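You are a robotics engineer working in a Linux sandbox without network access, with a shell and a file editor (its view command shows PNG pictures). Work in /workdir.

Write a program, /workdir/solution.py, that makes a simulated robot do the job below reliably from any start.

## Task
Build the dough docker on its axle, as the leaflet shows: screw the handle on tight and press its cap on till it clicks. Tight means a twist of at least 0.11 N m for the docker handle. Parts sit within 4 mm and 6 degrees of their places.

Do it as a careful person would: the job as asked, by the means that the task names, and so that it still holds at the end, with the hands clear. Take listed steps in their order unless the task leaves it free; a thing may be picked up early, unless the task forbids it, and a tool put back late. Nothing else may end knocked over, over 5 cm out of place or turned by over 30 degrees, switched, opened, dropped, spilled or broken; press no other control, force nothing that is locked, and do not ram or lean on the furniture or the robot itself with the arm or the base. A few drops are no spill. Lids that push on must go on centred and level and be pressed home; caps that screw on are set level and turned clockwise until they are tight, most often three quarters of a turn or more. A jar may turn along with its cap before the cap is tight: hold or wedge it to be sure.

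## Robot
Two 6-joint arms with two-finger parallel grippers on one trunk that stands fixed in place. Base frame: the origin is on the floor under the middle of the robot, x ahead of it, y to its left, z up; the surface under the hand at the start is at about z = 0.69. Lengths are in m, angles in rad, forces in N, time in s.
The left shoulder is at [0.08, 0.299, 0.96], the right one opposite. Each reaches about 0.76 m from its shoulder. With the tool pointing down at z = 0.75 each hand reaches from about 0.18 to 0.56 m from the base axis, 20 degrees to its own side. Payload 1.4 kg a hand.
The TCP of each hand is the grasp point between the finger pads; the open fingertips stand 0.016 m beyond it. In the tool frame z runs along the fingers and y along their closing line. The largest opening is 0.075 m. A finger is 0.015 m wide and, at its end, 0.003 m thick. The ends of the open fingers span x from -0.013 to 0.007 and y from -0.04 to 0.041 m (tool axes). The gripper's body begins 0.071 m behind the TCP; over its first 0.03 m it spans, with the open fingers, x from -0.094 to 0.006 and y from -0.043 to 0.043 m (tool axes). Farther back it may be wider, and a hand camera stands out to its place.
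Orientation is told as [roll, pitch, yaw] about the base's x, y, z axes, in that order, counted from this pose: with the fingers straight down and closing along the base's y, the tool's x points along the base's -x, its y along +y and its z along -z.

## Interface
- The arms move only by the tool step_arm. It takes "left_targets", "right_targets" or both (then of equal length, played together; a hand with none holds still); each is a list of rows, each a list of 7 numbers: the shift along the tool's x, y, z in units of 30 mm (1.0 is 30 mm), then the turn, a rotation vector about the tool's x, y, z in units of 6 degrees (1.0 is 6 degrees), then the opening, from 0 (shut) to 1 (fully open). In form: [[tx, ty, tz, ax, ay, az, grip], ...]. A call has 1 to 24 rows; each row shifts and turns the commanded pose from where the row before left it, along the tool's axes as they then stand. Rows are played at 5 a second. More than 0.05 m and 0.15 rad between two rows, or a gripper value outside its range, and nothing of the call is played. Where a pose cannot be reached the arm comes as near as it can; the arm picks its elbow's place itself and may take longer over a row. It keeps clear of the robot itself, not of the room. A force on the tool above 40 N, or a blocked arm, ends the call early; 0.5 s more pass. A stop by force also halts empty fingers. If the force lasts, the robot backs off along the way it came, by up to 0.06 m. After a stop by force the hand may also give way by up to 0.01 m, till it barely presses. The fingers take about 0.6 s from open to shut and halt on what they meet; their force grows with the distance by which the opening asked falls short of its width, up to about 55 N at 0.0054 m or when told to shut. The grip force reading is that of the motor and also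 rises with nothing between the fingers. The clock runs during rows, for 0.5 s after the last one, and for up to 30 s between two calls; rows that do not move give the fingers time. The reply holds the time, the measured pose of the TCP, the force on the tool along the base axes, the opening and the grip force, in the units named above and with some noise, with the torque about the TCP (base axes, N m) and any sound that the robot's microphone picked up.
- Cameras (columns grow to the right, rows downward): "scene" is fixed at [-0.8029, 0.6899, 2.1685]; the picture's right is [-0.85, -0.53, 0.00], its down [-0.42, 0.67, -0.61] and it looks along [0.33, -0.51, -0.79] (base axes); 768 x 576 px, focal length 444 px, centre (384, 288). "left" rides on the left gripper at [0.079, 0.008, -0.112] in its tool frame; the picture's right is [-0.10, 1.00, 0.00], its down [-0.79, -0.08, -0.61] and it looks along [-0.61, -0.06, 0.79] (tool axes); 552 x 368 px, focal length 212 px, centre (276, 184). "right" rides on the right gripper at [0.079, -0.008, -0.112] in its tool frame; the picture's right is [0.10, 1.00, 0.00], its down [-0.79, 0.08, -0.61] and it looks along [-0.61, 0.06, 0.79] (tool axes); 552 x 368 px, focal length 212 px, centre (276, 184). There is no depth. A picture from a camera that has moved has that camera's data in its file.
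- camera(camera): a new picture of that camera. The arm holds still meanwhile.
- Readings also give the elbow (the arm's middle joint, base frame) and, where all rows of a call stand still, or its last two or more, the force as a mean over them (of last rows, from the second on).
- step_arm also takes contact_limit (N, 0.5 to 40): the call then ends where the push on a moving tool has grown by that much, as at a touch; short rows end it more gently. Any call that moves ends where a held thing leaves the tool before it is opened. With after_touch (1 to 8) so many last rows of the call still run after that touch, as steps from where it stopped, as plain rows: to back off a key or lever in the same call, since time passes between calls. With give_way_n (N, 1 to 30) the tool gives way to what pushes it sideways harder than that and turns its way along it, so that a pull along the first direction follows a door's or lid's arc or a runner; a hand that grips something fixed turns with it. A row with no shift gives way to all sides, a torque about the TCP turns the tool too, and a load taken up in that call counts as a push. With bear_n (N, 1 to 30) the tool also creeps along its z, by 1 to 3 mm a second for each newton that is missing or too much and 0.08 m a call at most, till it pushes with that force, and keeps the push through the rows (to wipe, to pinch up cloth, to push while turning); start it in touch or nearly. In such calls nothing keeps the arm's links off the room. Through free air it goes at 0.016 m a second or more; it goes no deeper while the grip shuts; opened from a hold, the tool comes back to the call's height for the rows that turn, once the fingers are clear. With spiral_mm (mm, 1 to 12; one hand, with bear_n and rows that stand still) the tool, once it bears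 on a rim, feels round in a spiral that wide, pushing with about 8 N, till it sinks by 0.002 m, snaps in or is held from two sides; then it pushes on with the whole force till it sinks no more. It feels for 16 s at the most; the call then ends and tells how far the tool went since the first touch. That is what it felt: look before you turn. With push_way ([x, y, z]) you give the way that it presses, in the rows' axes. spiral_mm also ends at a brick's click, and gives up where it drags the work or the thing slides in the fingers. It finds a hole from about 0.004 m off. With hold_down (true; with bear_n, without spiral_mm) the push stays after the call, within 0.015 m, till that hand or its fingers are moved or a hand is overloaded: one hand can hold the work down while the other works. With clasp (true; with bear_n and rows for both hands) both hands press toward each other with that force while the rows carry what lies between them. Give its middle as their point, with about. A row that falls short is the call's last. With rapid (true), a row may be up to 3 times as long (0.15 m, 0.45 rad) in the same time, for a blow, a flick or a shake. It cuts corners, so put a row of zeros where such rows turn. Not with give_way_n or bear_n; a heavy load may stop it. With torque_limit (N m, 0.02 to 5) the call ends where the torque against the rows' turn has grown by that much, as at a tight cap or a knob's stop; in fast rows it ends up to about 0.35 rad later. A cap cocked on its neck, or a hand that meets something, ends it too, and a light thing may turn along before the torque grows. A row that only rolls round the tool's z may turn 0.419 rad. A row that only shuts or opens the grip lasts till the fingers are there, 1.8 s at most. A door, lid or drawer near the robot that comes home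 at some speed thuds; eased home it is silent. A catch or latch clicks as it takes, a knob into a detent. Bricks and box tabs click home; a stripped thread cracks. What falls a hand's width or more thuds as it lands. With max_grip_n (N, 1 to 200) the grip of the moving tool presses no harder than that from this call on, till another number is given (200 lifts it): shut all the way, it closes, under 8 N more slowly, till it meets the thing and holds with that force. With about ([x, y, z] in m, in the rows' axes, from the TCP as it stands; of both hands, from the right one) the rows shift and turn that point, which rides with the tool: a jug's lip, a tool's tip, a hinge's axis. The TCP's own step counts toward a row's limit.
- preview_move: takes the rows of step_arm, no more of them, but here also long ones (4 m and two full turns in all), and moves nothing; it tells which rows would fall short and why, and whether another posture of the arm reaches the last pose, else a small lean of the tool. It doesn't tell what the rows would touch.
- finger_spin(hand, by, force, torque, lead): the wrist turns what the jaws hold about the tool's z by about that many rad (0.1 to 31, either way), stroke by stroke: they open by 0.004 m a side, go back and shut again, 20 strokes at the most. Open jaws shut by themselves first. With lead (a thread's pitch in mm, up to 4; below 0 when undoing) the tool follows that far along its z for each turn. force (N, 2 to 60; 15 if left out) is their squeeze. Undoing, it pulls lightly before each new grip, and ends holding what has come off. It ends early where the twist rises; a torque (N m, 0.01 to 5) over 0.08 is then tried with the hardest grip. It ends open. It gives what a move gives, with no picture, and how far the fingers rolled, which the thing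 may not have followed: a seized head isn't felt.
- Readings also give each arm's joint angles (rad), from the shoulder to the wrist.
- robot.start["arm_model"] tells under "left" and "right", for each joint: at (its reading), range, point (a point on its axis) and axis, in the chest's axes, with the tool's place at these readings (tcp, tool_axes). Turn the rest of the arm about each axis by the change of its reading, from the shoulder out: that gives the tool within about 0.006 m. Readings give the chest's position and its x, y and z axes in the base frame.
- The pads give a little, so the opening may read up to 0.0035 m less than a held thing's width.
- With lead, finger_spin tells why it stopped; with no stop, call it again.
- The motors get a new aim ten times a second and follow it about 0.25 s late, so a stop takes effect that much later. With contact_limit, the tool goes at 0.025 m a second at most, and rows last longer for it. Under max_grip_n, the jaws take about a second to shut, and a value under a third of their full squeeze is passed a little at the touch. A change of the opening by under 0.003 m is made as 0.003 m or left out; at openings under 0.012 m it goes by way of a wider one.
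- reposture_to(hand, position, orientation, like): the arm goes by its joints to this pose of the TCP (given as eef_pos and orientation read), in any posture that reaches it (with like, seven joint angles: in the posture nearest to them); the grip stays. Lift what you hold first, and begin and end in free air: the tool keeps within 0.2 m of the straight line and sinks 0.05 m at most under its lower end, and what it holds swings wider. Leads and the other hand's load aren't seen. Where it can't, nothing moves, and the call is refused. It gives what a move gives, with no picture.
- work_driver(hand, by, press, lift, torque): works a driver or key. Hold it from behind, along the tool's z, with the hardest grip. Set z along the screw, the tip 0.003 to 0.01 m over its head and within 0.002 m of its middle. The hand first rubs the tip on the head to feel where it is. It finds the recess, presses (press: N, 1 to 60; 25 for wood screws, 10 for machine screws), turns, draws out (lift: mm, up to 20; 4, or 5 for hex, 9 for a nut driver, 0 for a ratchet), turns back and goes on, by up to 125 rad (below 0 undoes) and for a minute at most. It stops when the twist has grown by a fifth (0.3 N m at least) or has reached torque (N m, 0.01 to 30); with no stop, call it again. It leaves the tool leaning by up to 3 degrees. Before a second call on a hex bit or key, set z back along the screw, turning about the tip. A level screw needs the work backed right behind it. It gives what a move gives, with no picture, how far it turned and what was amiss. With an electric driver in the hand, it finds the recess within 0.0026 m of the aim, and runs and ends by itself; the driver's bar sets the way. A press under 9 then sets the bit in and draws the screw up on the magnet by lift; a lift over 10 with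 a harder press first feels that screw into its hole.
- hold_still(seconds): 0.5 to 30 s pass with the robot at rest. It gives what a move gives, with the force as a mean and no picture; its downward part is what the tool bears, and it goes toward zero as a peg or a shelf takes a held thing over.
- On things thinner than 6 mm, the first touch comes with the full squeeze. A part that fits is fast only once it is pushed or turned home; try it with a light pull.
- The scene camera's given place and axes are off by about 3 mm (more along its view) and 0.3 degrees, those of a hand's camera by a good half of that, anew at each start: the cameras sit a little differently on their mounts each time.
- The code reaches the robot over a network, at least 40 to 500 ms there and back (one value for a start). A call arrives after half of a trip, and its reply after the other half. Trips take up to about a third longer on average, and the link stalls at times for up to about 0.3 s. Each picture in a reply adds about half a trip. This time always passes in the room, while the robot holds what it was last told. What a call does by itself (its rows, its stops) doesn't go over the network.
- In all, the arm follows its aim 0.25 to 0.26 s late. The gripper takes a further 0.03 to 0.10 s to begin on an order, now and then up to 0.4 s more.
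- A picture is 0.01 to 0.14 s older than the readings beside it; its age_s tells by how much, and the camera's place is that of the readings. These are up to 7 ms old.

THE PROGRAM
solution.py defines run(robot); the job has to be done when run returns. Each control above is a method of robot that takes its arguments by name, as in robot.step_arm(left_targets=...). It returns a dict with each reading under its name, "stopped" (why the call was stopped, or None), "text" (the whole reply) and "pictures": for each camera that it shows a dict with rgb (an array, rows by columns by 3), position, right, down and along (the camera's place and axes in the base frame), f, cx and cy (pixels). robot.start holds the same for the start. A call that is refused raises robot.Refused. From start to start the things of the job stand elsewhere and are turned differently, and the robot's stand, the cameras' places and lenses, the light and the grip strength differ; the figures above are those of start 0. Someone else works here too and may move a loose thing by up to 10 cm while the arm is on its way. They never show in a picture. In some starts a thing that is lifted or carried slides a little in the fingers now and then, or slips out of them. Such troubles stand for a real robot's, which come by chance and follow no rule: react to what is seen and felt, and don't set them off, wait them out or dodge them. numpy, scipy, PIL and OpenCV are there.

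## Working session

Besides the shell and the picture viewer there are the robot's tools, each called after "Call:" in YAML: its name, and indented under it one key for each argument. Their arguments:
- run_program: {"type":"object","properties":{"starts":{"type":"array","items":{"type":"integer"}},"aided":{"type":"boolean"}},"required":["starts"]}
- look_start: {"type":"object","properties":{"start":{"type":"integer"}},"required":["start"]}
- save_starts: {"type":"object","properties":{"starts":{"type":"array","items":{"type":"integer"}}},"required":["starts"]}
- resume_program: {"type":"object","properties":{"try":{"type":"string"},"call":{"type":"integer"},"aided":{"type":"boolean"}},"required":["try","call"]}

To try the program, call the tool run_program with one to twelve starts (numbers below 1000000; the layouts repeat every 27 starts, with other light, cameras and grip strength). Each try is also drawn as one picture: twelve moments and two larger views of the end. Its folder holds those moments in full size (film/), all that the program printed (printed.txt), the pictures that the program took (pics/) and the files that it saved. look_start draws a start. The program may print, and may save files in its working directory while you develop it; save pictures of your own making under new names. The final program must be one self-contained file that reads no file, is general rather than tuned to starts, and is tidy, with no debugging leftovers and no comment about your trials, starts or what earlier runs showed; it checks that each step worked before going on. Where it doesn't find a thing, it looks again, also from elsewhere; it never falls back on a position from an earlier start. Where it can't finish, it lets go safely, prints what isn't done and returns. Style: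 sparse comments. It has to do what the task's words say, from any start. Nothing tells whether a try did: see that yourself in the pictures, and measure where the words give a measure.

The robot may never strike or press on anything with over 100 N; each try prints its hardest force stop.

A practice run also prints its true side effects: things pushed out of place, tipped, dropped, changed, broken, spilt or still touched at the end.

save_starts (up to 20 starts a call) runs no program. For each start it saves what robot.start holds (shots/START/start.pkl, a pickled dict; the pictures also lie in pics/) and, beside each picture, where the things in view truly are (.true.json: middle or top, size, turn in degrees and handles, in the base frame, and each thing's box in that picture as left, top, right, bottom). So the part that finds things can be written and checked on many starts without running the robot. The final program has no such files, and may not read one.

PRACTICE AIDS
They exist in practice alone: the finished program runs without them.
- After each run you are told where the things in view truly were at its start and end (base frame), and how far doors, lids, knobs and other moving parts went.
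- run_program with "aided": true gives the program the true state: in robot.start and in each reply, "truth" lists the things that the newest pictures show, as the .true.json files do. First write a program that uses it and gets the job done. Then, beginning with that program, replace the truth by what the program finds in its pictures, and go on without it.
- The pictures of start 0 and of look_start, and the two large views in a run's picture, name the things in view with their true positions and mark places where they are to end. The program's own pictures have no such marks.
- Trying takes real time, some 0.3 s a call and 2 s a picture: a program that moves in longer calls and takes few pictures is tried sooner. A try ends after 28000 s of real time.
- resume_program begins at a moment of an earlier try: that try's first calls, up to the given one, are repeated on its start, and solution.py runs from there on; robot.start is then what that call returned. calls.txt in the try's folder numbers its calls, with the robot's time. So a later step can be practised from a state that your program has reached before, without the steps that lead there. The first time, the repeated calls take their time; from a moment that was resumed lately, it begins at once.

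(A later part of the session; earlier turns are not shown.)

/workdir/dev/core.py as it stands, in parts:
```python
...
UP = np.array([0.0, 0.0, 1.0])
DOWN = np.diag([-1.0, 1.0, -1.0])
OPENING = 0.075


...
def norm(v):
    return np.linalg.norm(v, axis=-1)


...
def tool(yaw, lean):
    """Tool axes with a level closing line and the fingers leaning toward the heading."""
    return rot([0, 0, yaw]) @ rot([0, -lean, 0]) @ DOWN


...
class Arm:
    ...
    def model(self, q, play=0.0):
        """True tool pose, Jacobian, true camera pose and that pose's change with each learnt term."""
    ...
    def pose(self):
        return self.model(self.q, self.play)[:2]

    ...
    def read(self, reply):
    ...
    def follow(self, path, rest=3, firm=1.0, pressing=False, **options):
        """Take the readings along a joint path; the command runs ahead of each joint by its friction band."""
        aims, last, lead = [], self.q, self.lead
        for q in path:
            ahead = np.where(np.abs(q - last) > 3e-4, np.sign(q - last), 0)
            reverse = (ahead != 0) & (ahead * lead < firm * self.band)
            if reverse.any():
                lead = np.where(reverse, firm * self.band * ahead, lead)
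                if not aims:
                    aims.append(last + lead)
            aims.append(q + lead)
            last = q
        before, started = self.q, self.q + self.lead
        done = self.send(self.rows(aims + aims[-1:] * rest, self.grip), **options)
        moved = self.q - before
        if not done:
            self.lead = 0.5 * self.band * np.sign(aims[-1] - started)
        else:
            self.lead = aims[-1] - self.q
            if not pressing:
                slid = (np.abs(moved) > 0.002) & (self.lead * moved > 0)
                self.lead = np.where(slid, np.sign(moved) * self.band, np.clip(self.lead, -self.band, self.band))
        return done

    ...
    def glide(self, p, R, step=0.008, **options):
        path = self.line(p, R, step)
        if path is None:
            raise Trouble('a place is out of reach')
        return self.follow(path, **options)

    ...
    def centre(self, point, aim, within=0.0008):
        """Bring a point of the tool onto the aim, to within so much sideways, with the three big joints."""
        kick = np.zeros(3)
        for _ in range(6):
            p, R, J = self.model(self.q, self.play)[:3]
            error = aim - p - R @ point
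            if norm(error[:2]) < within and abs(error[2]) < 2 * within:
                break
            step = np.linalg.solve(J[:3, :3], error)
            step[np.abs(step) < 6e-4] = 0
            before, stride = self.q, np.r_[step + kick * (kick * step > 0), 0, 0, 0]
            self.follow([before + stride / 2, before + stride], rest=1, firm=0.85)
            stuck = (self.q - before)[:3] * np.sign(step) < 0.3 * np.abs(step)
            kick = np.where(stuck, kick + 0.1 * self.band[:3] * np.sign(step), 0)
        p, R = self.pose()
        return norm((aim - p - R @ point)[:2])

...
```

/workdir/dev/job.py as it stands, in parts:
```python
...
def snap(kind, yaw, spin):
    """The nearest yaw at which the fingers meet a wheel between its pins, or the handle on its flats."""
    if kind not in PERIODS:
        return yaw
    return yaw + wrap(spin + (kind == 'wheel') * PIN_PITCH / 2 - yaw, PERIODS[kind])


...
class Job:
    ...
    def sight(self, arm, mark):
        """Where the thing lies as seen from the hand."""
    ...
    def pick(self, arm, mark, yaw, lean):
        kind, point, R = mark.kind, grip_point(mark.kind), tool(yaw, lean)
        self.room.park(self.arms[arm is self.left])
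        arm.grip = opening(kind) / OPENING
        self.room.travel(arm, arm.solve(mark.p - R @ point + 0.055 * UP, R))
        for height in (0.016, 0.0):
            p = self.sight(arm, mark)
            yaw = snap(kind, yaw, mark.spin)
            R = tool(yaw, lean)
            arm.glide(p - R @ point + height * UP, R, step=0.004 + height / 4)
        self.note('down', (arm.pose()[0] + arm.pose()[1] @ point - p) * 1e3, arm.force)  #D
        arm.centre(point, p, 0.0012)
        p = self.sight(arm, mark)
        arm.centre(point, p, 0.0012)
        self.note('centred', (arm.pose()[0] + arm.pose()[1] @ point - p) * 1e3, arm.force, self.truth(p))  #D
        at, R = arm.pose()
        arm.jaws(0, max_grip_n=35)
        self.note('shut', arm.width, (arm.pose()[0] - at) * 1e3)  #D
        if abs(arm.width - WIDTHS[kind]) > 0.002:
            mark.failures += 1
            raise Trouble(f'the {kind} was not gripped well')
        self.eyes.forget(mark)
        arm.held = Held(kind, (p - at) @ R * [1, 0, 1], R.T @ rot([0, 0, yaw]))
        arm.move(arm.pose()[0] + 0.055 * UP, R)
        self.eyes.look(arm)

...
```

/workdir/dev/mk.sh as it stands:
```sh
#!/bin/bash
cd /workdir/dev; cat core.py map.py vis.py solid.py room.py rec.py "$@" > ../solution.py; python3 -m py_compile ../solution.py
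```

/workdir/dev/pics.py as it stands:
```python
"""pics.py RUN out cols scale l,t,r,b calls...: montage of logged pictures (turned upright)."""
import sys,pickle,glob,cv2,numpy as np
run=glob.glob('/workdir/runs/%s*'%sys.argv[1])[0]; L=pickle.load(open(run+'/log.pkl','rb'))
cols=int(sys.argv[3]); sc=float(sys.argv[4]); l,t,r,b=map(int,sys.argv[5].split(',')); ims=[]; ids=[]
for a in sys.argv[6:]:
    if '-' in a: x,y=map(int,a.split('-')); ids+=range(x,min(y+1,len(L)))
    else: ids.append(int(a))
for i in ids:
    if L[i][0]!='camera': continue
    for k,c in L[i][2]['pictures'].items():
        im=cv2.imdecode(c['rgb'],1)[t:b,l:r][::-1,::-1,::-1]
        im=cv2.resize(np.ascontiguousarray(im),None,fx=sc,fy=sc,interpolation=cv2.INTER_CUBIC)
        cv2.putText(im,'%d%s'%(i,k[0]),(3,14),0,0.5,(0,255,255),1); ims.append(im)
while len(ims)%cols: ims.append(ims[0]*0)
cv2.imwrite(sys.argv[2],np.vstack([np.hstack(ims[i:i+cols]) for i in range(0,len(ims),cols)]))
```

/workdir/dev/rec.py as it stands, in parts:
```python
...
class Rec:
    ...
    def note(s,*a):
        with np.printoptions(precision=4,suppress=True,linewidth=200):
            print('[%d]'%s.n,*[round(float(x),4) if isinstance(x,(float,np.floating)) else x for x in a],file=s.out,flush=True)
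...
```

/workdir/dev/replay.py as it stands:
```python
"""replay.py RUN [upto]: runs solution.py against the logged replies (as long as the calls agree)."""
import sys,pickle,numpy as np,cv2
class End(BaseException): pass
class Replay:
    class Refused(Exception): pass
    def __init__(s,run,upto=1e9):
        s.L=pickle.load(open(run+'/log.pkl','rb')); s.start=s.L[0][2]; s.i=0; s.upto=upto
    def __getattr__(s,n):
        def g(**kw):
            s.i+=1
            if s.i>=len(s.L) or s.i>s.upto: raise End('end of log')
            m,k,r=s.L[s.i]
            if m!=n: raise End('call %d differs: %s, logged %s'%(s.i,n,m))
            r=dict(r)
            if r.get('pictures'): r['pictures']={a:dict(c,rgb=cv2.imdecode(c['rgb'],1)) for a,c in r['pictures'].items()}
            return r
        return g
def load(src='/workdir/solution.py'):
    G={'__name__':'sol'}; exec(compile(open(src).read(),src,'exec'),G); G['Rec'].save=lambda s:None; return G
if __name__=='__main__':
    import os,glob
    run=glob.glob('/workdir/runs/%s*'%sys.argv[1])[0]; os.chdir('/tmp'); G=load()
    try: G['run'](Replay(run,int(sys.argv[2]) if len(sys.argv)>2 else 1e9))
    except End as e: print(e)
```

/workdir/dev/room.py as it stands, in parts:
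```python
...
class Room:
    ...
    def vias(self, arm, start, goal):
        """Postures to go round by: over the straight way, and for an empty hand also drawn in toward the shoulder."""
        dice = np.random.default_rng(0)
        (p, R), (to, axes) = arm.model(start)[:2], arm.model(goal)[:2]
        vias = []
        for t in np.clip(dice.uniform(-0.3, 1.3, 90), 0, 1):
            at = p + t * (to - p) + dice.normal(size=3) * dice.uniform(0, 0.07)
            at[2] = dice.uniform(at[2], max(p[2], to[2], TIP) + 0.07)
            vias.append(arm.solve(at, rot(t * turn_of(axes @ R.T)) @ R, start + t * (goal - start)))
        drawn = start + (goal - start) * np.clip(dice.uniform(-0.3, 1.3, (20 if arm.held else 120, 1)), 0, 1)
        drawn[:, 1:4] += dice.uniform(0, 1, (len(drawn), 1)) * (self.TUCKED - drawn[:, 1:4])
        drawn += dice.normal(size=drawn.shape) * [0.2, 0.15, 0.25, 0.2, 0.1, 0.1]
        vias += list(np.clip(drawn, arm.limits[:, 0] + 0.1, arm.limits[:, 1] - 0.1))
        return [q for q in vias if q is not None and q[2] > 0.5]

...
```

```bash
cd /workdir; sed -i 's|at\[2\] = dice.uniform(at\[2\], max(p\[2\], to\[2\], TIP) + 0.07)|at[2] += dice.uniform() * (max(p[2], to[2], TIP) + 0.07 - at[2])|' dev/room.py; dev/mk.sh job.py; cat > /tmp/dbg1.py <<'E'
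import sys; sys.path.insert(0,'/workdir/dev')
from replay import *
import os,glob
os.chdir('/tmp'); G=load(); np.set_printoptions(precision=1,suppress=True,linewidth=200)
A=G['Arm']; old=A.follow
def f(s,path,**k):
    q0=s.q.copy(); l0=s.lead.copy(); r=old(s,path,**k)
    p=s.model(path[-1])[0]
    print(s.robot.n,'move',(path[-1]-q0)*1e3,'lead0',l0*1e3,'err',(s.q-path[-1])*1e3,'cart',(s.pose()[0]-p)*1e3,'F',s.force)
    return r
A.follow=f
try: G['run'](Replay(glob.glob('/workdir/runs/%s*'%sys.argv[1])[0]))
except End as e: print(e)
E
python3 /tmp/dbg1.py 014 | cut -c1-220 | tail -32
```

```text
24 move [ 305.8  230.4 -131.  -215.5  240.6  444.9] lead0 [  5.5  23.  -18.   17.    1.  -16. ] err [-2.1  4.6  0.4 -2.9 -0.4  5.6] cart [ 0.5 -1.  -1.1] F [-2.8  0.4 -0.5]
26 move [ 386.9 -173.5  184.5  273.5 -180.8 -682.7] lead0 [  5.5  23.  -18.  -17.   14.   16. ] err [  5.3 -12.9   9.4   0.6   2.6   4.9] cart [-2.3 -0.6  0.7] F [1.7 0.3 0.7]
28 move [ 128.1  127.6 -180.6 -262.4  178.6  650.8] lead0 [  5.5 -23.   18.   17.  -14.  -16. ] err [ -6.9  15.8 -16.8   8.8   0.4  -4.8] cart [ 3.  -2.1 -0.4] F [-1.7 -1.8 -1.2]
30 move [ 376.7  -82.8   23.8  214.6 -201.7 -592.7] lead0 [  5.5  23.  -18.  -17.   14.   16. ] err [ 6.6 -7.3 11.4 -2.6  2.5  0.4] cart [-1.6 -0.9 -0.9] F [ 0.9  1.3 -0.2]
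32 move [ -24.   188.1 -202.2 -191.2  257.9  680.4] lead0 [ -1.1 -23.   18.   17.  -14.  -16. ] err [ 5.4  5.5 -5.9 -2.9  3.5  2.5] cart [-1.   3.4 -0.1] F [-2.  -1.5 -1.6]
35 move [ -468.2  -191.5   259.1    44.8  -431.9 -1088.6] lead0 [ -5.5  23.  -18.  -17.   14.   16. ] err [ 0.9 -7.1  4.1  2.9 -2.1 -4.4] cart [-1.7  0.3  0.9] F [0.2 0.4 0.9]
37 move [-863.  -269.8   36.6   63.6  145.   590.4] lead0 [ -5.5 -23.   18.   17.  -14.  -16. ] err [-1.  -8.7 11.6  1.7 -4.4  4.4] cart [-1.6  2.9 -1.2] F [ 1.2 -0.3  1.7]
39 move [ 1184.4   619.8   506.3 -1162.4    -3.2    -7.8] lead0 [ -5.5 -23.  -18.   17.   14.   16. ] err [ 8.4  5.5 15.2 -0.4  1.6  8.5] cart [-6.8  2.5 -4.5] F [ 0.  -0.2  1.2]
41 move [  -5.1  114.1    1.7 -150.1   -1.7   -8.1] lead0 [ -2.9  23.   18.  -17.   12.4 -16. ] err [  4.    7.3 -16.2  -3.9 -21.7   2.5] cart [ 2.5 -7.4  1. ] F [-1.1  1.3  0.1]
43 move [ -5.8  47.5  16.2 -50.4  21.4  -3.1] lead0 [ -5.5  23.  -18.  -17.    7.7 -16. ] err [  4.2 -13.5  17.6   5.6 -11.2   1.8] cart [-6.8  0.6  1.5] F [-1.8  0.7  8.4]
44 move [-11.4  15.4 -20.8   0.    0.    0. ] lead0 [ -5.5  23.   18.  -17.   14.  -16. ] err [ 7.2 -1.9 -8.9 12.2  5.2 -3.7] cart [-0.4 -3.4  1.9] F [-2.7  0.   3.9]
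45 move [-7.  4.  1.  0.  0.  0.] lead0 [ -5.5  23.  -18.  -17.   14.  -16. ] err [  5.7  -1.8   2.  -10.3  -1.7   0.7] cart [-0.5 -4.1  1.1] F [-4.2 -0.7 11.3]
46 move [-6.6  0.   4.4  0.   0.   0. ] lead0 [ -5.5  23.   18.  -17.   14.  -16. ] err [ 4.8  0.3 -4.2 -0.4 -1.9  0.2] cart [-0.2 -3.7  1. ] F [-4.4 -1.8 12.3]
47 move [-4.6  0.   6.3  0.   0.   0. ] lead0 [ -5.5  22.7  18.  -16.6  14.  -16. ] err [ 4.4 -1.  -1.7 -6.5 -0.5 -1.1] cart [ 0.6 -3.7  1.2] F [-3.5 -1.2 13.7]
48 move [-5.  -0.7  4.1  0.   0.   0. ] lead0 [ -5.5  23.   18.  -17.   14.  -14.9] err [ -9.6  -8.    7.7 -16.  -13.2  -2.2] cart [ 1.8 -0.8  1.8] F [ 0.5 -1.5  3.4]
49 move [4.4 3.9 2.  0.  0.  0. ] lead0 [  4.1 -23.   18.  -17.   14.  -16. ] err [-3.7  1.7 -3.  -2.7 -0.8  2.3] cart [ 1.8 -0.6  0.4] F [-2.4 -0.5  8.1]
51 move [1.6 0.8 7.8 0.  0.  0. ] lead0 [  5.5  23.   18.  -17.   14.  -16. ] err [-0.5 -0.4 -7.9 -0.3  0.5  0.9] cart [ 3.2 -2.6  2. ] F [-2.3  0.3 13.1]
52 move [1.8 0.  9.9 0.  0.  0. ] lead0 [  5.5  23.   18.  -16.7  13.5 -16. ] err [ -1.6  -3.1   2.1 -17.9   0.5   1. ] cart [ 3.5 -2.3  1.7] F [-2.6 -1.4 14.8]
53 move [2.5 0.  7.3 0.  0.  0. ] lead0 [  5.5  23.   18.    1.2  13.  -16. ] err [-1.1 -0.1 -5.7 -2.5  1.2  0.4] cart [ 3.2 -1.4  1.2] F [-2.  -0.6 12.3]
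54 move [ 2.4 -0.8  9.1  0.   0.   0. ] lead0 [  5.5  23.   18.    3.7  11.8 -16. ] err [ -3.4  -7.    3.3 -17.5  -0.4  -2.6] cart [ 3.9 -1.7  2.4] F [ 0.3 -2.2  4.5]
55 move [2.8 3.3 5.4 0.  0.  0. ] lead0 [  5.5 -23.   18.   17.   12.2 -16. ] err [ 0.1  1.1 -4.4 -3.5 -1.1  1.7] cart [ 2.8 -1.1  0.9] F [-2.  -0.4 12.4]
56 move [2.3 0.  8.3 0.  0.  0. ] lead0 [  5.5  23.   18.   17.   13.3 -16. ] err [-2.4  0.1 -7.7 -0.7 -0.  -0. ] cart [ 4.3 -0.9  1.7] F [-1.  -1.5 14.2]
58 move [ -12.4 -189.4  -24.1  211.7  -19.1   -1.3] lead0 [  5.5  22.9  18.   17.   13.3 -16. ] err [-11.2  30.7   6.   38.5 -11.7  -5.8] cart [-13.4  11.5 -13.6] F [-0.7 -0.1 -1.7]
59 move [ 11.2 -30.7  -6.  -38.5  11.7   5.8] lead0 [  5.5 -23.  -18.  -17.  -14.  -16. ] err [-8.8  6.8 -6.4 38.1  5.6 19.8] cart [-4.6  6.9 -3.4] F [ 0.2 -1.  -1. ]
60 move [  8.8  -6.8   6.4 -38.1  -5.6 -19.8] lead0 [  5.5 -23.  -18.  -17.   14.   -3.8] err [-4.9  0.4  7.   4.4 -8.2  6.3] cart [-2.4  3.5 -2.2] F [ 1.5 -1.  -1.6]
63 move [ -88.5   81.9 -999.8  912.2  -80.6 -198.1] lead0 [  5.5 -23.   18.  -17.  -14.  -16. ] err [  0.8 -14.8  17.1  -9.5   2.2   5.4] cart [-2.5 -0.3  2.3] F [-3.   1.  -1.2]
65 move [  2.4  28.7  63.2 -79.1   1.7  -1.5] lead0 [ -5.5  23.  -18.   17.  -14.  -16. ] err [  2.3   7.1 -14.4   9.4  -4.   -2.2] cart [ 0.8 -1.2  1.8] F [0.1 0.2 0.3]
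67 move [-0.6  1.9  3.   0.   0.   0. ] lead0 [  5.5  23.   18.  -17.  -14.  -16. ] err [ 0.5 -0.3  4.7 -7.7  2.3 -0.3] cart [1.1 0.5 0.1] F [-0.8  0.5  0. ]
68 move [ -1.9  -0.5  53.5 -54.8   0.4   1.4] lead0 [ -5.2  23.   18.  -17.  -14.  -15.7] err [-4.  -1.9 -3.   1.8 -1.5  6.2] cart [ 0.3 -0.2  2. ] F [ 2.  -1.4  0.5]
69 move [   4.    45.1  165.5 -210.7    1.4   -0.6] lead0 [ -1.5 -21.1  21.  -18.8 -12.5   9.8] err [-2.4 -2.   6.7 -2.9  0.1  4.5] cart [-0.7  0.8  0. ] F [-0.5  0.6  0.4]
71 move [ -24.9 -191.1  245.2  -53.3  -10.   -25.9] lead0 [  0.9  23.   14.4 -15.8 -12.7   5.3] err [-1.7  7.6 -3.1  7.7  3.1 -1.3] cart [-1.3  0.8 -3.1] F [ 1.9 -1.3  0.1]
end of log
```

```bash
cd /workdir; python3 - <<'E'
import re
s=open('dev/job.py').read()
a=s.index("        for height in (0.016, 0.0):"); b=s.index("        self.note('centred'")
s=s[:a]+'''        p = self.sight(arm, mark)
        yaw = snap(kind, yaw, mark.spin)
        R = tool(yaw, lean)
        for height in (0.018, 0.004):
            arm.glide(p - R @ point + height * UP, R, step=0.004 + height / 4)
            self.note('down', (arm.pose()[0] + arm.pose()[1] @ point - p) * 1e3, arm.force)  #D
            arm.centre(point, p + height * UP, 0.002)
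        p = self.sight(arm, mark)
        arm.centre(point, p + 0.002 * UP, 0.001)
'''+s[b:]
open('dev/job.py','w').write(s)
s=open('dev/core.py').read()
s=s.replace('''            error = aim - p - R @ point
            if norm(error[:2]) < within''','''            if self.force[2] > TOUCH:
                aim = np.r_[aim[:2], max(aim[2], (p + R @ point)[2] + 0.0015)]
            error = aim - p - R @ point
            if norm(error[:2]) < within''')
s=s.replace("            if not pressing:\n","            if not pressing and self.force[2] < TOUCH:\n")
s=s.replace("OPENING = 0.075\n","OPENING, TOUCH = 0.075, 5.0\n")
open('dev/core.py','w').write(s)
E
dev/mk.sh job.py
```

```text
(no output)
```

Call:
run_program:
  starts: [1,0]
  aided: true

```text
start 1: the program ran to its end; ended at 407 s after 205 calls; force stops 0; side effects: dd wheel6 is still touched; picture: runs/015_start1/film.png
truly, at the start (base frame, m): end flange middle [0.354, 0.075, 0.706], turned -90.0 degrees; pin wheel middle [0.586, 0.107, 0.706], turned 91.0 degrees; spacer ring middle [0.569, -0.07, 0.706], turned -56.0 degrees; pin wheel middle [0.604, 0.249, 0.706], turned -56.0 degrees; spacer ring middle [0.559, -0.14, 0.706], turned -22.0 degrees; pin wheel middle [0.633, 0.392, 0.706], turned 146.0 degrees; spacer ring middle [0.574, -0.21, 0.706], turned 12.0 degrees; pin wheel middle [0.386, 0.266, 0.706], turned -9.0 degrees; spacer ring middle [0.435, -0.097, 0.706], turned -18.0 degrees; pin wheel middle [0.484, 0.265, 0.706], turned 63.0 degrees; spacer ring middle [0.479, -0.15, 0.706], turned 80.0 degrees; pin wheel middle [0.421, 0.38, 0.706], turned -168.0 degrees; spacer ring middle [0.494, -0.22, 0.706], turned 114.0 degrees; pin wheel middle [0.433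, 0.144, 0.706], turned 132.0 degrees; end flange middle [0.354, -0.005, 0.706], turned 148.0 degrees; docker handle middle [0.534, -0.285, 0.737], turned -90.0 degrees
truly, at the end (base frame, m): end flange middle [0.459, 0.039, 0.779], turned -99.0 degrees; pin wheel middle [0.587, 0.107, 0.706], turned 95.0 degrees; spacer ring middle [0.569, -0.07, 0.706], turned -56.0 degrees; pin wheel middle [0.557, 0.138, 0.709], turned 18.0 degrees; spacer ring middle [0.559, -0.14, 0.706], turned -22.0 degrees; pin wheel middle [0.633, 0.392, 0.706], turned 146.0 degrees; spacer ring middle [0.574, -0.21, 0.706], turned 12.0 degrees; pin wheel middle [0.379, 0.263, 0.706], turned 7.0 degrees; pin wheel middle [0.484, 0.262, 0.706], turned 58.0 degrees; spacer ring middle [0.479, -0.15, 0.706], turned 80.0 degrees; pin wheel middle [0.424, 0.377, 0.71], turned -172.0 degrees; spacer ring middle [0.494, -0.22, 0.706], turned 114.0 degrees; pin wheel middle [0.432, 0.145, 0.706], turned 133.0 degrees; end flange middle [0.354, -0.005, 0.706], turned 148.0 degrees; docker handle middle [0.534, -0.285, 0.737], turned -90.0 degrees; handle cap middle [0.41, -0.05, 0.708], turned 178.0 degrees

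start 0: the program ran to its end; ended at 1035 s after 504 calls; force stops 0; side effects: dd spacer3 is still touched; picture: runs/015_start0/film.png
truly, at the start (base frame, m): end flange middle [0.304, 0.175, 0.706], turned -90.0 degrees; pin wheel middle [0.328, 0.259, 0.706], turned 154.0 degrees; spacer ring middle [0.519, 0.03, 0.706], turned -56.0 degrees; pin wheel middle [0.384, 0.538, 0.706], turned -97.0 degrees; spacer ring middle [0.509, -0.04, 0.706], turned -22.0 degrees; pin wheel middle [0.508, 0.52, 0.706], turned 39.0 degrees; spacer ring middle [0.524, -0.11, 0.706], turned 12.0 degrees; pin wheel middle [0.597, 0.481, 0.706], turned 92.0 degrees; spacer ring middle [0.471, 0.04, 0.706], turned 120.0 degrees; pin wheel middle [0.434, 0.365, 0.706], turned 63.0 degrees; spacer ring middle [0.429, -0.05, 0.706], turned 80.0 degrees; pin wheel middle [0.31, 0.457, 0.706], turned -11.0 degrees; spacer ring middle [0.444, -0.12, 0.706], turned 114.0 degrees; pin wheel middle [0.288, 0.346, 0.706], turned -82.0 degrees; end flange middle [0.304, 0.095, 0.706], turned 148.0 degrees; docker handle middle [0.484, -0.185, 0.737], turned -90.0 degrees
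truly, at the end (base frame, m): end flange middle [0.409, 0.14, 0.779], turned -87.0 degrees; pin wheel middle [0.41, 0.14, 0.788], turned 162.0 degrees; spacer ring middle [0.409, 0.141, 0.814], turned -88.0 degrees; pin wheel middle [0.482, 0.095, 0.706], turned -170.0 degrees; spacer ring middle [0.41, 0.14, 0.864], turned -46.0 degrees; pin wheel middle [0.409, 0.14, 0.856], turned -30.0 degrees; spacer ring middle [0.52, -0.11, 0.753], turned 12.0 degrees; pin wheel middle [0.41, 0.14, 0.839], turned 32.0 degrees; spacer ring middle [0.41, 0.14, 0.797], turned 90.0 degrees; pin wheel middle [0.434, 0.366, 0.706], turned 62.0 degrees; spacer ring middle [0.409, 0.141, 0.83], turned 78.0 degrees; pin wheel middle [0.409, 0.14, 0.822], turned -94.0 degrees; spacer ring middle [0.41, 0.14, 0.847], turned 117.0 degrees; pin wheel middle [0.41, 0.14, 0.805], turned -176.0 degrees; end flange middle [0.304, 0.095, 0.706], turned 148.0 degrees; docker handle middle [0.484, -0.185, 0.737], turned -90.0 degrees
```

```bash
cd /workdir; ls runs | tail -3
```

```text
014_start1
015_start0
015_start1
```

```bash
cd /workdir; awk '/after flange/{f=1} f' runs/015_start1/notes.txt | grep -v -e solid -e '  full' | cut -c1-170 | head -120
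```

```text
[86] after flange TRUE flange d=[ 2.2 11.2 -0. ] yaw -99.0 tilt 0
[86] plan wheel [0.4321 0.1544 0.7066] 0.0248 ('left', -0.5492, 0.4)
[88]    target 0.4383 (np.True_, array([ 0.1288, -0.2514]))
[88] look left 6 6 0.3722
[89] down [ 3.7506 -3.7293 21.239 ] [-1.  -0.2  0.6]
[91] down [ 4.8329 -0.3372  6.4111] [-0.7  0.6  1.1]
[98]    target 0.5799 (np.True_, array([-0.1461, -0.7479]))
[98] look left 4 3 0.9052
[104] centred [0.217  0.7995 2.2047] [ 2.5 -1.   1.1] TRUE wheel d=[-0.9 10.6  0.6] yaw 132.0 tilt 0
[105] STOP step_arm stopped in row 2 (left hand): the held thing left the tool; the commanded pose is now the measured one
[105] TEXT step_arm stopped in row 2 (left hand): the held thing left the tool; the commanded pose is now the measured one
[105] shut 0.0359 [ 0.2195 -0.6432  3.0666]
[105] TROUBLE the wheel was not gripped well
[109] plan wheel [0.5862 0.1216 0.7065] 0.0345 ('left', -0.1633, 0.4)
[112]    target 0.4519 (np.True_, array([-4.0948,  0.1952]))
[112] look left 4 4 2.517
[113] down [-4.0337  0.5556 15.0494] [-0.8  1.6  0.9]
[116] down [ 4.9652 -0.9557 10.521 ] [-3.7  1.9  0.8]
[119]    target 0.5748 (np.True_, array([2.3015, 0.3567]))
[119] look left 3 3 1.6845
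[125] centred [-0.1889  0.286   2.3913] [ 1.9 -0.7  0. ] TRUE wheel d=[ 0.7 14.6  0.5] yaw 91.0 tilt 0
[126] shut 0.053 [-1.7289  1.1422  0.5522]
[126] TROUBLE the wheel was not gripped well
[129] plan wheel [0.4804 0.2774 0.7065] 0.0592 ('left', -0.1792, 0.4)
[131]    target 0.4575 (np.True_, array([1.2549, 0.4753]))
[131] look left 3 3 0.8469
[132] down [-0.0995  1.3507 21.954 ] [-1.   0.7  1.3]
[133] down [ 5.4607 -1.1057  6.9965] [-1.4 -0.2  1.2]
[135]    target 0.6107 (np.True_, array([0.7215, 0.0793]))
[135] look left 3 3 0.5275
[141] centred [1.5976 0.2897 2.1811] [1.3 0.  0.6] TRUE wheel d=[-3.2 12.2  0.5] yaw 63.0 tilt 0
[142] shut 0.0421 [0.6935 0.1091 3.589 ]
[142] TROUBLE the wheel was not gripped well
[145] plan wheel [0.3818 0.2753 0.7065] 0.0587 ('left', 0.1182, 0.4)
[147]    target 0.4451 (np.True_, array([0.0641, 1.057 ]))
[147] look left 5 5 0.9391
[148] down [-2.6989  0.2627 16.4858] [ 0.1 -0.1  1.2]
[152] down [4.8138 1.6247 5.9869] [-0.6  0.   0.9]
[156]    target 0.5992 (np.True_, array([-0.6777,  0.5053]))
[156] look left 3 3 0.5269
[157] centred [-0.5679  0.0851  3.2604] [-1.6  0.5  2.4] TRUE wheel d=[-4.   9.4  0.6] yaw -9.0 tilt 0
[158] shut 0.041 [3.1001 0.803  1.4893]
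[158] TROUBLE the wheel was not gripped well
[160] plan wheel [0.6004 0.2643 0.7064] 0.0579 ('left', -0.1462, 0.4)
[163]    target 0.4767 (np.True_, array([ 0.6612, -0.1785]))
[163] look left 3 3 0.688
[164] down [ 0.3842 -0.3881 19.4054] [-1.4  0.1  1.4]
[165] down [-4.2575 -0.5585  1.7893] [-1.  -0.8  1.5]
[170]    target 0.6431 (np.True_, array([1.2321, 1.3322]))
[170] look left 3 3 0.4722
[176] centred [ 3.7586 -0.4715  5.4853] [-3.  -0.3  0.2] TRUE wheel d=[-2.7 15.6  0.4] yaw -56.0 tilt 0
[177] shut 0.0316 [ 2.6633 -0.6885  2.0544]
[181]    held 0.6983 [-4.9202  0.6352  0.    ] 0.0 0.2499 w 0.0316 TRUE wheel d=[-6.7 16.8  3. ] yaw -56.0 tilt 1
[181] look left 2 2 0.8083
[183]    held 0.7523 [-1.8358  0.6174 -0.    ] 0.0 0.3501 w 0.0312 TRUE wheel d=[ 0.8 14.4  4.9] yaw -88.0 tilt 3
[183] look left 5 5 0.1413
[185]    held 0.7349 [-0.0454  0.0601  0.    ] 0.0 0.2685 w 0.0312 TRUE wheel d=[-0.4 14.2  4.3] yaw -93.0 tilt 3
[185] look left 4 4 0.2907
[191] hover 0.9306 [0.461  0.0509 0.9285] [0.4611 0.0509 0.919 ]
[192] lower 0.9135 [ 4.1089 -1.2248  3.3664] [1.1 0.4 6.1]
[193] STOP step_arm stopped in row 12 (left hand): the held thing left the tool; the commanded pose is now the measured one
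[193] TEXT step_arm stopped in row 12 (left hand): the held thing left the tool; the commanded pose is now the measured one
[193] TROUBLE the wheel slipped out of the fingers
[193] plan wheel [0.4136 0.3915 0.7065] 0.061 ('left', 0.499, 0.4)
[197]    target 0.4596 (np.True_, array([0.3088, 0.5247]))
[197] look left 2 2 1.577
[198] down [ 1.835  -0.4655 20.208 ] [-0.4 -0.7  1.2]
[199] down [-0.2224  0.1887  3.1718] [-0.1 -0.2  1.2]
[200]    target 0.5977 (np.True_, array([-1.389,  0.186]))
[200] look left 2 2 1.5975
[204] centred [0.8369 0.355  2.1132] [ 1.1  0.4 -1.2] TRUE wheel d=[-6.9 11.4  0.5] yaw -168.0 tilt 0
[205] shut 0.0433 [1.6839 0.7767 2.8046]
[205] TROUBLE the wheel was not gripped well
```

```bash
cd /workdir; python3 dev/pics.py 015_start1 /tmp/v121.png 3 2.4 176,110,376,290 98 119 135 156 170 181 183 185 200; grep -v -e solid -e '  full' runs/015_start0/notes.txt | grep -e plan -e centred -e shut -e TROUB -e held -e lower -e after -e STOP -e put -e set| cut -c1-150 | head -150
```

```text
[37] plan flange [0.3049 0.174  0.7065] 0.0311 ('left', -0.7955, 0.4)
[53] centred [-4.2807  2.1063 -0.079 ] [-0.4  1.1  1. ] TRUE flange d=[ 0.9 -0.6  0.4] yaw -90.0 tilt 0
[54] shut 0.0381 [ 0.6139 -0.2647  0.2121]
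[56]    held 0.6904 [ 0.6486 -0.5274  0.    ] 0.0 0.2618 w 0.0381 TRUE flange d=[ 0.8 -1.8  0.6] yaw -89.0 tilt 0
[59]    held 0.7971 [-0.2261  0.1315 -0.    ] 0.0 0.2618 w 0.0381 TRUE flange d=[ 2.4 -0.4  0.1] yaw -88.0 tilt 1
[61]    held 0.8111 [-0.1933 -0.1255 -0.    ] 0.0 0.2618 w 0.0378 TRUE flange d=[ 1.3 -1.   0.3] yaw -88.0 tilt 0
[64] lower 0.9135 [-2.0387  1.6072 -1.7173] [-0.8 -0.1  0.4]
[65] lower 0.857 [ 0.2267  0.2474 -0.7373] [0.9 0.4 1. ]
[68] after flange TRUE flange d=[ 2.3 -1.6 -0. ] yaw -88.0 tilt 0
[68] plan wheel [0.3298 0.2581 0.7066] 0.0227 ('left', -0.1977, 0.4)
[75] centred [ 0.8644 -0.0797  3.6267] [-0.4 -0.6  1.8] TRUE wheel d=[ 1.9 -1.3  0.6] yaw 154.0 tilt 0
[76] shut 0.0329 [-0.1229 -0.1609 -0.4977]
[78]    held 0.6399 [-2.1516 -0.4764  0.    ] 0.0 0.2562 w 0.0329 TRUE wheel d=[ 2.1 -1.1  0.4] yaw 154.0 tilt 1
[81]    held 0.7467 [-0.2996 -0.0809 -0.    ] 0.0 0.2725 w 0.0329 TRUE wheel d=[ 2.4 -1.1  0.3] yaw 121.0 tilt 1
[83]    held 0.7279 [-0.1369 -0.1798  0.    ] 0.0 0.2556 w 0.0329 TRUE wheel d=[ 1.7 -1.5  1.3] yaw 120.0 tilt 1
[85] lower 0.9135 [-0.1373  0.91    2.3604] [-0.3 -0.2  0.9]
[86] lower 0.857 [-0.375  -0.1149  0.2876] [-0.1  0.1  0.3]
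[89] after wheel TRUE wheel d=[ 2.2 -1.5 -0. ] yaw 163.0 tilt 0
[89] plan spacer [0.4722 0.0381 0.706 ] 0.0229 ('left', -0.2462, 0.4)
[104] centred [-1.5359  1.0787  0.3362] [ 1.8 -1.5 -1.2] TRUE ring d=[ 1.7 -1.6  0. ] yaw 120.0 tilt 0
[105] shut 0.0245 [-0.6567  1.1677  0.2056]
[107]    held 0.8928 [ 0.0142  2.3513 -0.    ] 0.0 0.2618 w 0.0245 TRUE ring d=[1.4 1.8 0.1] yaw 120.0 tilt 1
[110]    held 0.6736 [ 1.1783 -3.1807 -0.    ] 0.0 0.2618 w 0.0245 TRUE ring d=[ 2.5 -0.9  0. ] yaw 89.0 tilt 0
[112]    held 0.752 [-0.0361  0.1005 -0.    ] 0.0 0.2618 w 0.0245 TRUE ring d=[ 2.9 -0.8  0.6] yaw 89.0 tilt 0
[114] lower 0.913 [0.6613 0.6842 0.7169] [-0.1 -0.3  0.4]
[115] lower 0.857 [-0.193   0.5465  0.7417] [ 0.4 -0.1  1.5]
[118] after spacer TRUE ring d=[ 1.  -0.8 -0.5] yaw 91.0 tilt 0
[118] plan wheel [0.4358 0.3645 0.7065] 0.058 ('left', 0.3123, 0.4)
[136] centred [-4.7277 -0.644  -0.0515] [-0.8  0.   1.4] TRUE wheel d=[ 2.2 -0.2  0.5] yaw 63.0 tilt 0
[137] shut 0.0533 [-0.1365 -0.0321 -0.098 ]
[137] TROUBLE the wheel was not gripped well
[139] plan wheel [0.2894 0.3459 0.7065] 0.0324 ('left', 0.9203, 0.4)
[152] centred [1.9473 0.1448 2.796 ] [-0.3  0.6 -0.9] TRUE wheel d=[1.5 0.2 0.6] yaw -82.0 tilt 0
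[153] shut 0.0319 [1.231  0.0938 1.2737]
[155]    held 0.8777 [-3.4762 -0.4529 -0.    ] 0.0 0.2986 w 0.0319 TRUE wheel d=[ 0.1 -0.9  1.1] yaw -83.0 tilt 3
[158]    held 0.7347 [-0.1287 -0.1133 -0.    ] 0.0 0.2089 w 0.0319 TRUE wheel d=[1.1 0.2 2.5] yaw 176.0 tilt 3
[160]    held 0.7372 [ 0.0082 -0.0771 -0.    ] 0.0 0.2563 w 0.0319 TRUE wheel d=[1.2 0.6 2. ] yaw 180.0 tilt 3
[161] lower 0.9135 [0.1183 0.0132 0.9451] [0.1 0.5 1.8]
[162] lower 0.857 [-0.7919 -0.1551 -0.3175] [0.8 0.1 1.2]
[165] after wheel TRUE wheel d=[ 1.1 -0.6 -0. ] yaw -176.0 tilt 0
[165] plan spacer [0.5206 0.0284 0.706 ] 0.0254 ('left', -0.2129, 0.4)
[187] centred [-1.9425  0.7019  0.0517] [ 0.8 -1.2  1.6] TRUE ring d=[ 2.4 -1.6 -0. ] yaw -56.0 tilt 0
[188] shut 0.0245 [ 0.2213 -0.2782 -0.024 ]
[191]    held 0.7747 [-0.4103 -0.939  -0.    ] 0.0 0.2618 w 0.0245 TRUE ring d=[ 1.7 -2.2  0.2] yaw -56.0 tilt 1
[194]    held 0.7219 [ 0.0934  0.2721 -0.    ] 0.0 0.2618 w 0.0245 TRUE ring d=[ 2.1 -0.7  0.1] yaw -89.0 tilt 0
[196]    held 0.7903 [0.0113 0.1297 0.    ] 0.0 0.2618 w 0.0245 TRUE ring d=[ 1.9 -0.9 -0.3] yaw -89.0 tilt 0
[200] lower 0.913 [ 0.4871 -1.2162  0.5126] [ 0.3 -0.3  1.4]
[201] lower 0.857 [-0.4149 -0.5991  1.9553] [0.7 0.2 1.1]
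[204] after spacer TRUE ring d=[ 1.8 -0.5 -0.5] yaw -88.0 tilt 0
[204] plan wheel [0.3113 0.4568 0.7065] 0.0275 ('left', 0.6344, 0.4)
[218] centred [0.3955 0.5133 1.6614] [-1.2 -1.4  1.2] TRUE wheel d=[ 2.2 -0.4  0.5] yaw -11.0 tilt 0
[219] shut 0.0325 [1.9012 1.1386 1.1312]
[221]    held 0.8237 [-4.8103  0.0709 -0.    ] 0.0 0.2594 w 0.0325 TRUE wheel d=[-0.7 -0.8  1.4] yaw -11.0 tilt 1
[224]    held 0.7339 [-0.3996 -0.3778 -0.    ] 0.0 0.2638 w 0.0325 TRUE wheel d=[0.1 0.8 2.5] yaw -90.0 tilt 2
[226]    held 0.7312 [-0.0221 -0.0727  0.    ] 0.0 0.2589 w 0.0325 TRUE wheel d=[-0.1  0.8  2.1] yaw -90.0 tilt 1
[228] lower 0.9135 [ 0.2389 -0.7413  2.5328] [0.5 0.  0.9]
[229] lower 0.857 [-0.756  -0.3085 -0.3222] [0.  0.5 1.8]
[232] after wheel TRUE wheel d=[ 0.7 -0.4  0. ] yaw -94.0 tilt 0
[232] plan spacer [ 0.4302 -0.051   0.706 ] 0.0545 ('left', -0.759, 0.4)
[244] centred [-0.7163  0.2777  2.4894] [-1.8  1.8  1.2] TRUE ring d=[ 1.  -1.1  0. ] yaw 80.0 tilt 0
[245] shut 0.0248 [ 2.2399 -0.9094  0.2808]
[248]    held 0.7458 [-1.4272 -0.3082  0.    ] 0.0 0.2618 w 0.0248 TRUE ring d=[ 0.9 -1.3  1.4] yaw 79.0 tilt 1
[250]    held 0.7715 [-0.436  -0.3814 -0.    ] 0.0 0.2618 w 0.0248 TRUE ring d=[ 1.4 -0.4  0.9] yaw 78.0 tilt 0
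[252]    held 0.7944 [ 0.0091  0.1927 -0.    ] 0.0 0.2618 w 0.0248 TRUE ring d=[ 1.5 -0.1  0.8] yaw 78.0 tilt 0
[256] lower 0.913 [-0.1127  0.3537 -0.087 ] [0.7 0.5 0.7]
[257] lower 0.857 [-0.2404  0.3494 -2.4364] [ 0.2 -0.2  1. ]
[260] after spacer TRUE ring d=[ 1.8 -0.6 -0.5] yaw 78.0 tilt 0
[260] plan wheel [0.5994 0.481  0.7065] 0.0501 ('left', 0.2781, 0.4)
[270] centred [-0.6384  0.1288  3.365 ] [-0.2  0.6 -0.8] TRUE wheel d=[ 2.3 -0.3  0.5] yaw 92.0 tilt 0
[271] shut 0.0313 [0.6079 0.2289 1.4595]
[274]    held 0.7508 [-5.5973  0.0535 -0.    ] 0.0 0.2567 w 0.0313 TRUE wheel d=[0.4 0.4 1.6] yaw 91.0 tilt 1
[277]    held 0.7338 [-0.0778 -0.467  -0.    ] 0.0 0.2547 w 0.0313 TRUE wheel d=[0.8 0.3 1.3] yaw 29.0 tilt 1
[279]    held 0.7181 [-0.0585 -0.0847 -0.    ] 0.0 0.2573 w 0.0313 TRUE wheel d=[0.4 1.2 1.7] yaw 29.0 tilt 0
[281] lower 0.9135 [-2.1746 -0.711   1.0127] [ 0.8 -0.2  1.3]
[282] lower 0.857 [-1.3163 -0.3844  0.081 ] [-0.1 -0.7  0.6]
[285] after wheel TRUE wheel d=[ 1.8 -0.6  0. ] yaw 32.0 tilt 0
[285] plan spacer [ 0.5106 -0.0413  0.706 ] 0.0398 ('left', -0.6484, 0.4)
[300] centred [-1.0612  1.3064  1.6487] [ 0.6 -0.3 -1. ] TRUE ring d=[ 0.9 -2.4  0. ] yaw -22.0 tilt 0
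[301] shut 0.0248 [ 0.2204 -0.015   0.3515]
[302] STOP step_arm stopped in row 8 (left hand): the held thing left the tool; the commanded pose is now the measured one
[302] TEXT step_arm stopped in row 8 (left hand): the held thing left the tool; the commanded pose is now the measured one
[302] TROUBLE the spacer slipped out of the fingers
[302] plan spacer [ 0.4451 -0.1212  0.706 ] 0.0316 ('left', -0.8303, 0.4)
[312] centred [0.8801 0.4489 1.1203] [-2.5  4.2  0.8] TRUE ring d=[ 0.8 -1.4  0. ] yaw 114.0 tilt 0
[313] shut 0.0248 [ 1.6395 -2.1928  0.6489]
[316]    held 0.7251 [ 0.1606 -0.6018  0.    ] 0.0 0.2618 w 0.0248 TRUE ring d=[ 1.  -2.1  1.3] yaw 114.0 tilt 0
[320]    held 0.7182 [-0.3764  0.0346 -0.    ] 0.0 0.2618 w 0.0248 TRUE ring d=[ 1.8 -0.4  0.1] yaw 116.0 tilt 2
[322]    held 0.7665 [0.0714 0.2394 0.    ] 0.0 0.2618 w 0.0248 TRUE ring d=[ 1.8 -0.1  1.2] yaw 116.0 tilt 0
[329] lower 0.913 [-0.1336 -0.5133  1.171 ] [0.1 0.  1.6]
[330] lower 0.857 [-0.6762 -0.1033  2.2935] [-0.3  0.   0.5]
[333] after spacer TRUE ring d=[ 1.7 -0.6  0.5] yaw 116.0 tilt 0
[333] plan wheel [0.5095 0.5197 0.7065] 0.0635 ('left', 0.4261, 0.4)
[342] centred [ 0.8151 -0.4184  3.5142] [-1.7 -0.9  0.4] TRUE wheel d=[ 0.6 -0.6  0.5] yaw 39.0 tilt 0
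[343] shut 0.0329 [3.1142 1.6042 0.9085]
[346]    held 0.6996 [-4.4366  0.0833  0.    ] 0.0 0.2647 w 0.0329 TRUE wheel d=[-0.6  0.1  1.6] yaw 39.0 tilt 0
[348]    held 0.7243 [-0.1887 -0.4896  0.    ] 0.0 0.2588 w 0.0329 TRUE wheel d=[0.2 1.3 0.9] yaw -31.0 tilt 1
[350]    held 0.6911 [ 0.0106 -0.1007  0.    ] 0.0 0.2578 w 0.0329 TRUE wheel d=[0.5 1.  1.5] yaw -31.0 tilt 1
[353] lower 0.9135 [-0.6974  0.5423  0.0475] [0.  0.  0.4]
[354] lower 0.86 [-0.6497  0.9838 -0.6912] [-0.3 -0.1  1.2]
[357] after wheel TRUE wheel d=[ 1.7 -0.6  0. ] yaw -30.0 tilt 0
[357] plan spacer [ 0.5002 -0.0351  0.706 ] 0.0347 ('left', -0.6509, 0.4)
[369] centred [0.0195 0.5409 0.1391] [-0.8  0.3  0.6] TRUE ring d=[ 1.3 -0.9 -0. ] yaw -38.0 tilt 0
[370] shut 0.0239 [-0.3696 -0.1871 -0.2419]
[373]    held 0.6641 [ 0.6806 -0.4517 -0.    ] 0.0 0.2618 w 0.0239 TRUE ring d=[ 1.1 -1.1  0.5] yaw -38.0 tilt 0
[376]    held 0.7437 [-0.2827 -0.1368  0.    ] 0.0 0.2618 w 0.0239 TRUE ring d=[ 1.8 -0.3 -0.5] yaw -46.0 tilt 1
[378]    held 0.7899 [ 0.0093  0.1026 -0.    ] 0.0 0.2618 w 0.0239 TRUE ring d=[1.8 0.2 0.3] yaw -46.0 tilt 0
[380] lower 0.913 [ 0.2327 -0.1759  0.9587] [-0.4  0.1  0.5]
[381] lower 0.8685 [-1.3108 -0.089   0.0724] [-0.1 -0.1  0.9]
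[384] after spacer TRUE ring d=[ 1.7 -0.4  0.5] yaw -46.0 tilt 0
[384] plan wheel [0.3851 0.538  0.7065] 0.0636 ('left', 0.6752, 0.4)
[392] centred [-0.5496 -0.4162  3.3296] [-0.2  0.1  0.3] TRUE wheel d=[ 0.9 -0.3  0.5] yaw -97.0 tilt 0
[393] shut 0.0325 [ 1.029  -0.6951 -0.0222]
[395]    held 0.8624 [-3.9611  0.8189  0.    ] 0.0 0.297 w 0.0325 TRUE wheel d=[ 0.5  0.9 -0.2] yaw -97.0 tilt 1
[396] STOP step_arm stopped in row 19 (left hand): the held thing left the tool; the commanded pose is now the measured one
[396] TEXT step_arm heard: thud | stopped in row 19 (left hand): the held thing left the tool; the commanded pose is now the measured one
[396] TROUBLE the wheel slipped out of the fingers
[396] plan wheel [0.4352 0.3648 0.7065] 0.0636 ('left', 0.3102, 0.4)
[405] centred [-0.3354 -0.0335  0.8548] [ 0.  -0.5  0.8] TRUE wheel d=[ 1.8 -0.4  0.5] yaw 62.0 tilt 0
[406] shut 0.0533 [-2.5271 -0.4223 -1.1601]
[406] TROUBLE the wheel was not gripped well
[408] plan wheel [0.4565 0.2037 0.7065] 0.0209 ('left', -1.9486, 0.6)
[430] centred [0.2174 0.5161 2.1455] [ 0.1 -0.2  1.4] TRUE wheel d=[ 0.2 -1.5  0.5] yaw 175.0 tilt 0
[431] shut 0.0316 [0.4709 1.3509 1.3058]
[433]    held 0.8895 [-10.9771  -1.5869  -0.    ] 0.0 0.1823 w 0.031 TRUE wheel d=[2.6 6.9 3.6] yaw 179.0 tilt 4
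[436]    held 0.9211 [-0.8657  2.4199  0.    ] 0.0 0.336 w 0.031 TRUE wheel d=[-4.8  5.8  4.8] yaw -112.0 tilt 5
[438]    held 0.9253 [-2.1569  0.2663 -0.    ] 0.0 0.2767 w 0.031 TRUE wheel d=[-4.1  8.4  5.4] yaw -117.0 tilt 5
[443] lower 0.9135 [ 5.3003 -2.586  10.6779] [-2.4 -0.9  9.2]
[446]    held 0.9412 [-9.2298 -3.2201 -0.    ] 0.0 0.26 w 0.0313 TRUE wheel d=[-12.3  10.9   5.7] yaw -120.0 tilt 26
[448]    held 0.9348 [ 8.269  -4.8324 -0.    ] 0.0 0.2411 w 0.0313 TRUE wheel d=[-10.3   1.4   5.4] yaw -120.0 tilt 27
[454] lower 0.9135 [ 6.4363 -1.533   8.8911] [-0.1 -0.2  3.6]
[456]    held 0.9658 [-8.0233  0.7833 -0.    ] 0.0 0.2403 w 0.0313 TRUE wheel d=[-15.3   8.    5.2] yaw -119.0 tilt 26
[458]    held 0.9386 [ 7.7025 -0.4585  0.    ] 0.0 0.28 w 0.0313 TRUE wheel d=[-10.    1.8   5.7] yaw -118.0 tilt 26
[463] lower 0.9135 [ 9.0951 -3.0688 10.3841] [-0.1 -0.4  3.9]
[465]    held 0.9629 [-7.7541  0.7446 -0.    ] 0.0 0.2325 w 0.0313 TRUE wheel d=[-15.2   7.9   5.3] yaw -119.0 tilt 26
[467]    held 0.9203 [ 8.2039 -0.5334 -0.    ] 0.0 0.2021 w 0.0313 TRUE wheel d=[-9.8  1.   5.7] yaw -117.0 tilt 27
[471] lower 0.9135 [ 4.5665 -1.5051  4.4659] [0.9 0.4 2. ]
[472] lower 0.877 [10.4713 -2.6248  5.3372] [0.4 0.4 1.6]
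[475] after wheel TRUE ring d=[ 1.  -0.5  9. ] yaw -46.0 tilt 0
[475] plan spacer [ 0.5254 -0.1114  0.706 ] 0.0223 ('right', 0.5447, 0.4)
[488] TROUBLE the spacer is not where it was
[494] plan spacer [ 0.5245 -0.1114  0.706 ] 0.0225 ('right', 0.5454, 0.4)
[501] centred [-0.2031  0.3472  3.4205] [0.6 0.1 1.5] TRUE ring d=[ 0.5 -1.6 -0. ] yaw 12.0 tilt 0
[502] shut 0.0248 [-0.0997  0.1421 -0.3243]
[504]    held 0.5824 [1.9608 1.0852 0.    ] 0.0 0.2618 w 0.0248 TRUE ring d=[ 3.6 -0.3  0.3] yaw 12.0 tilt 1
[504] TROUBLE no free place to set a thing down
```

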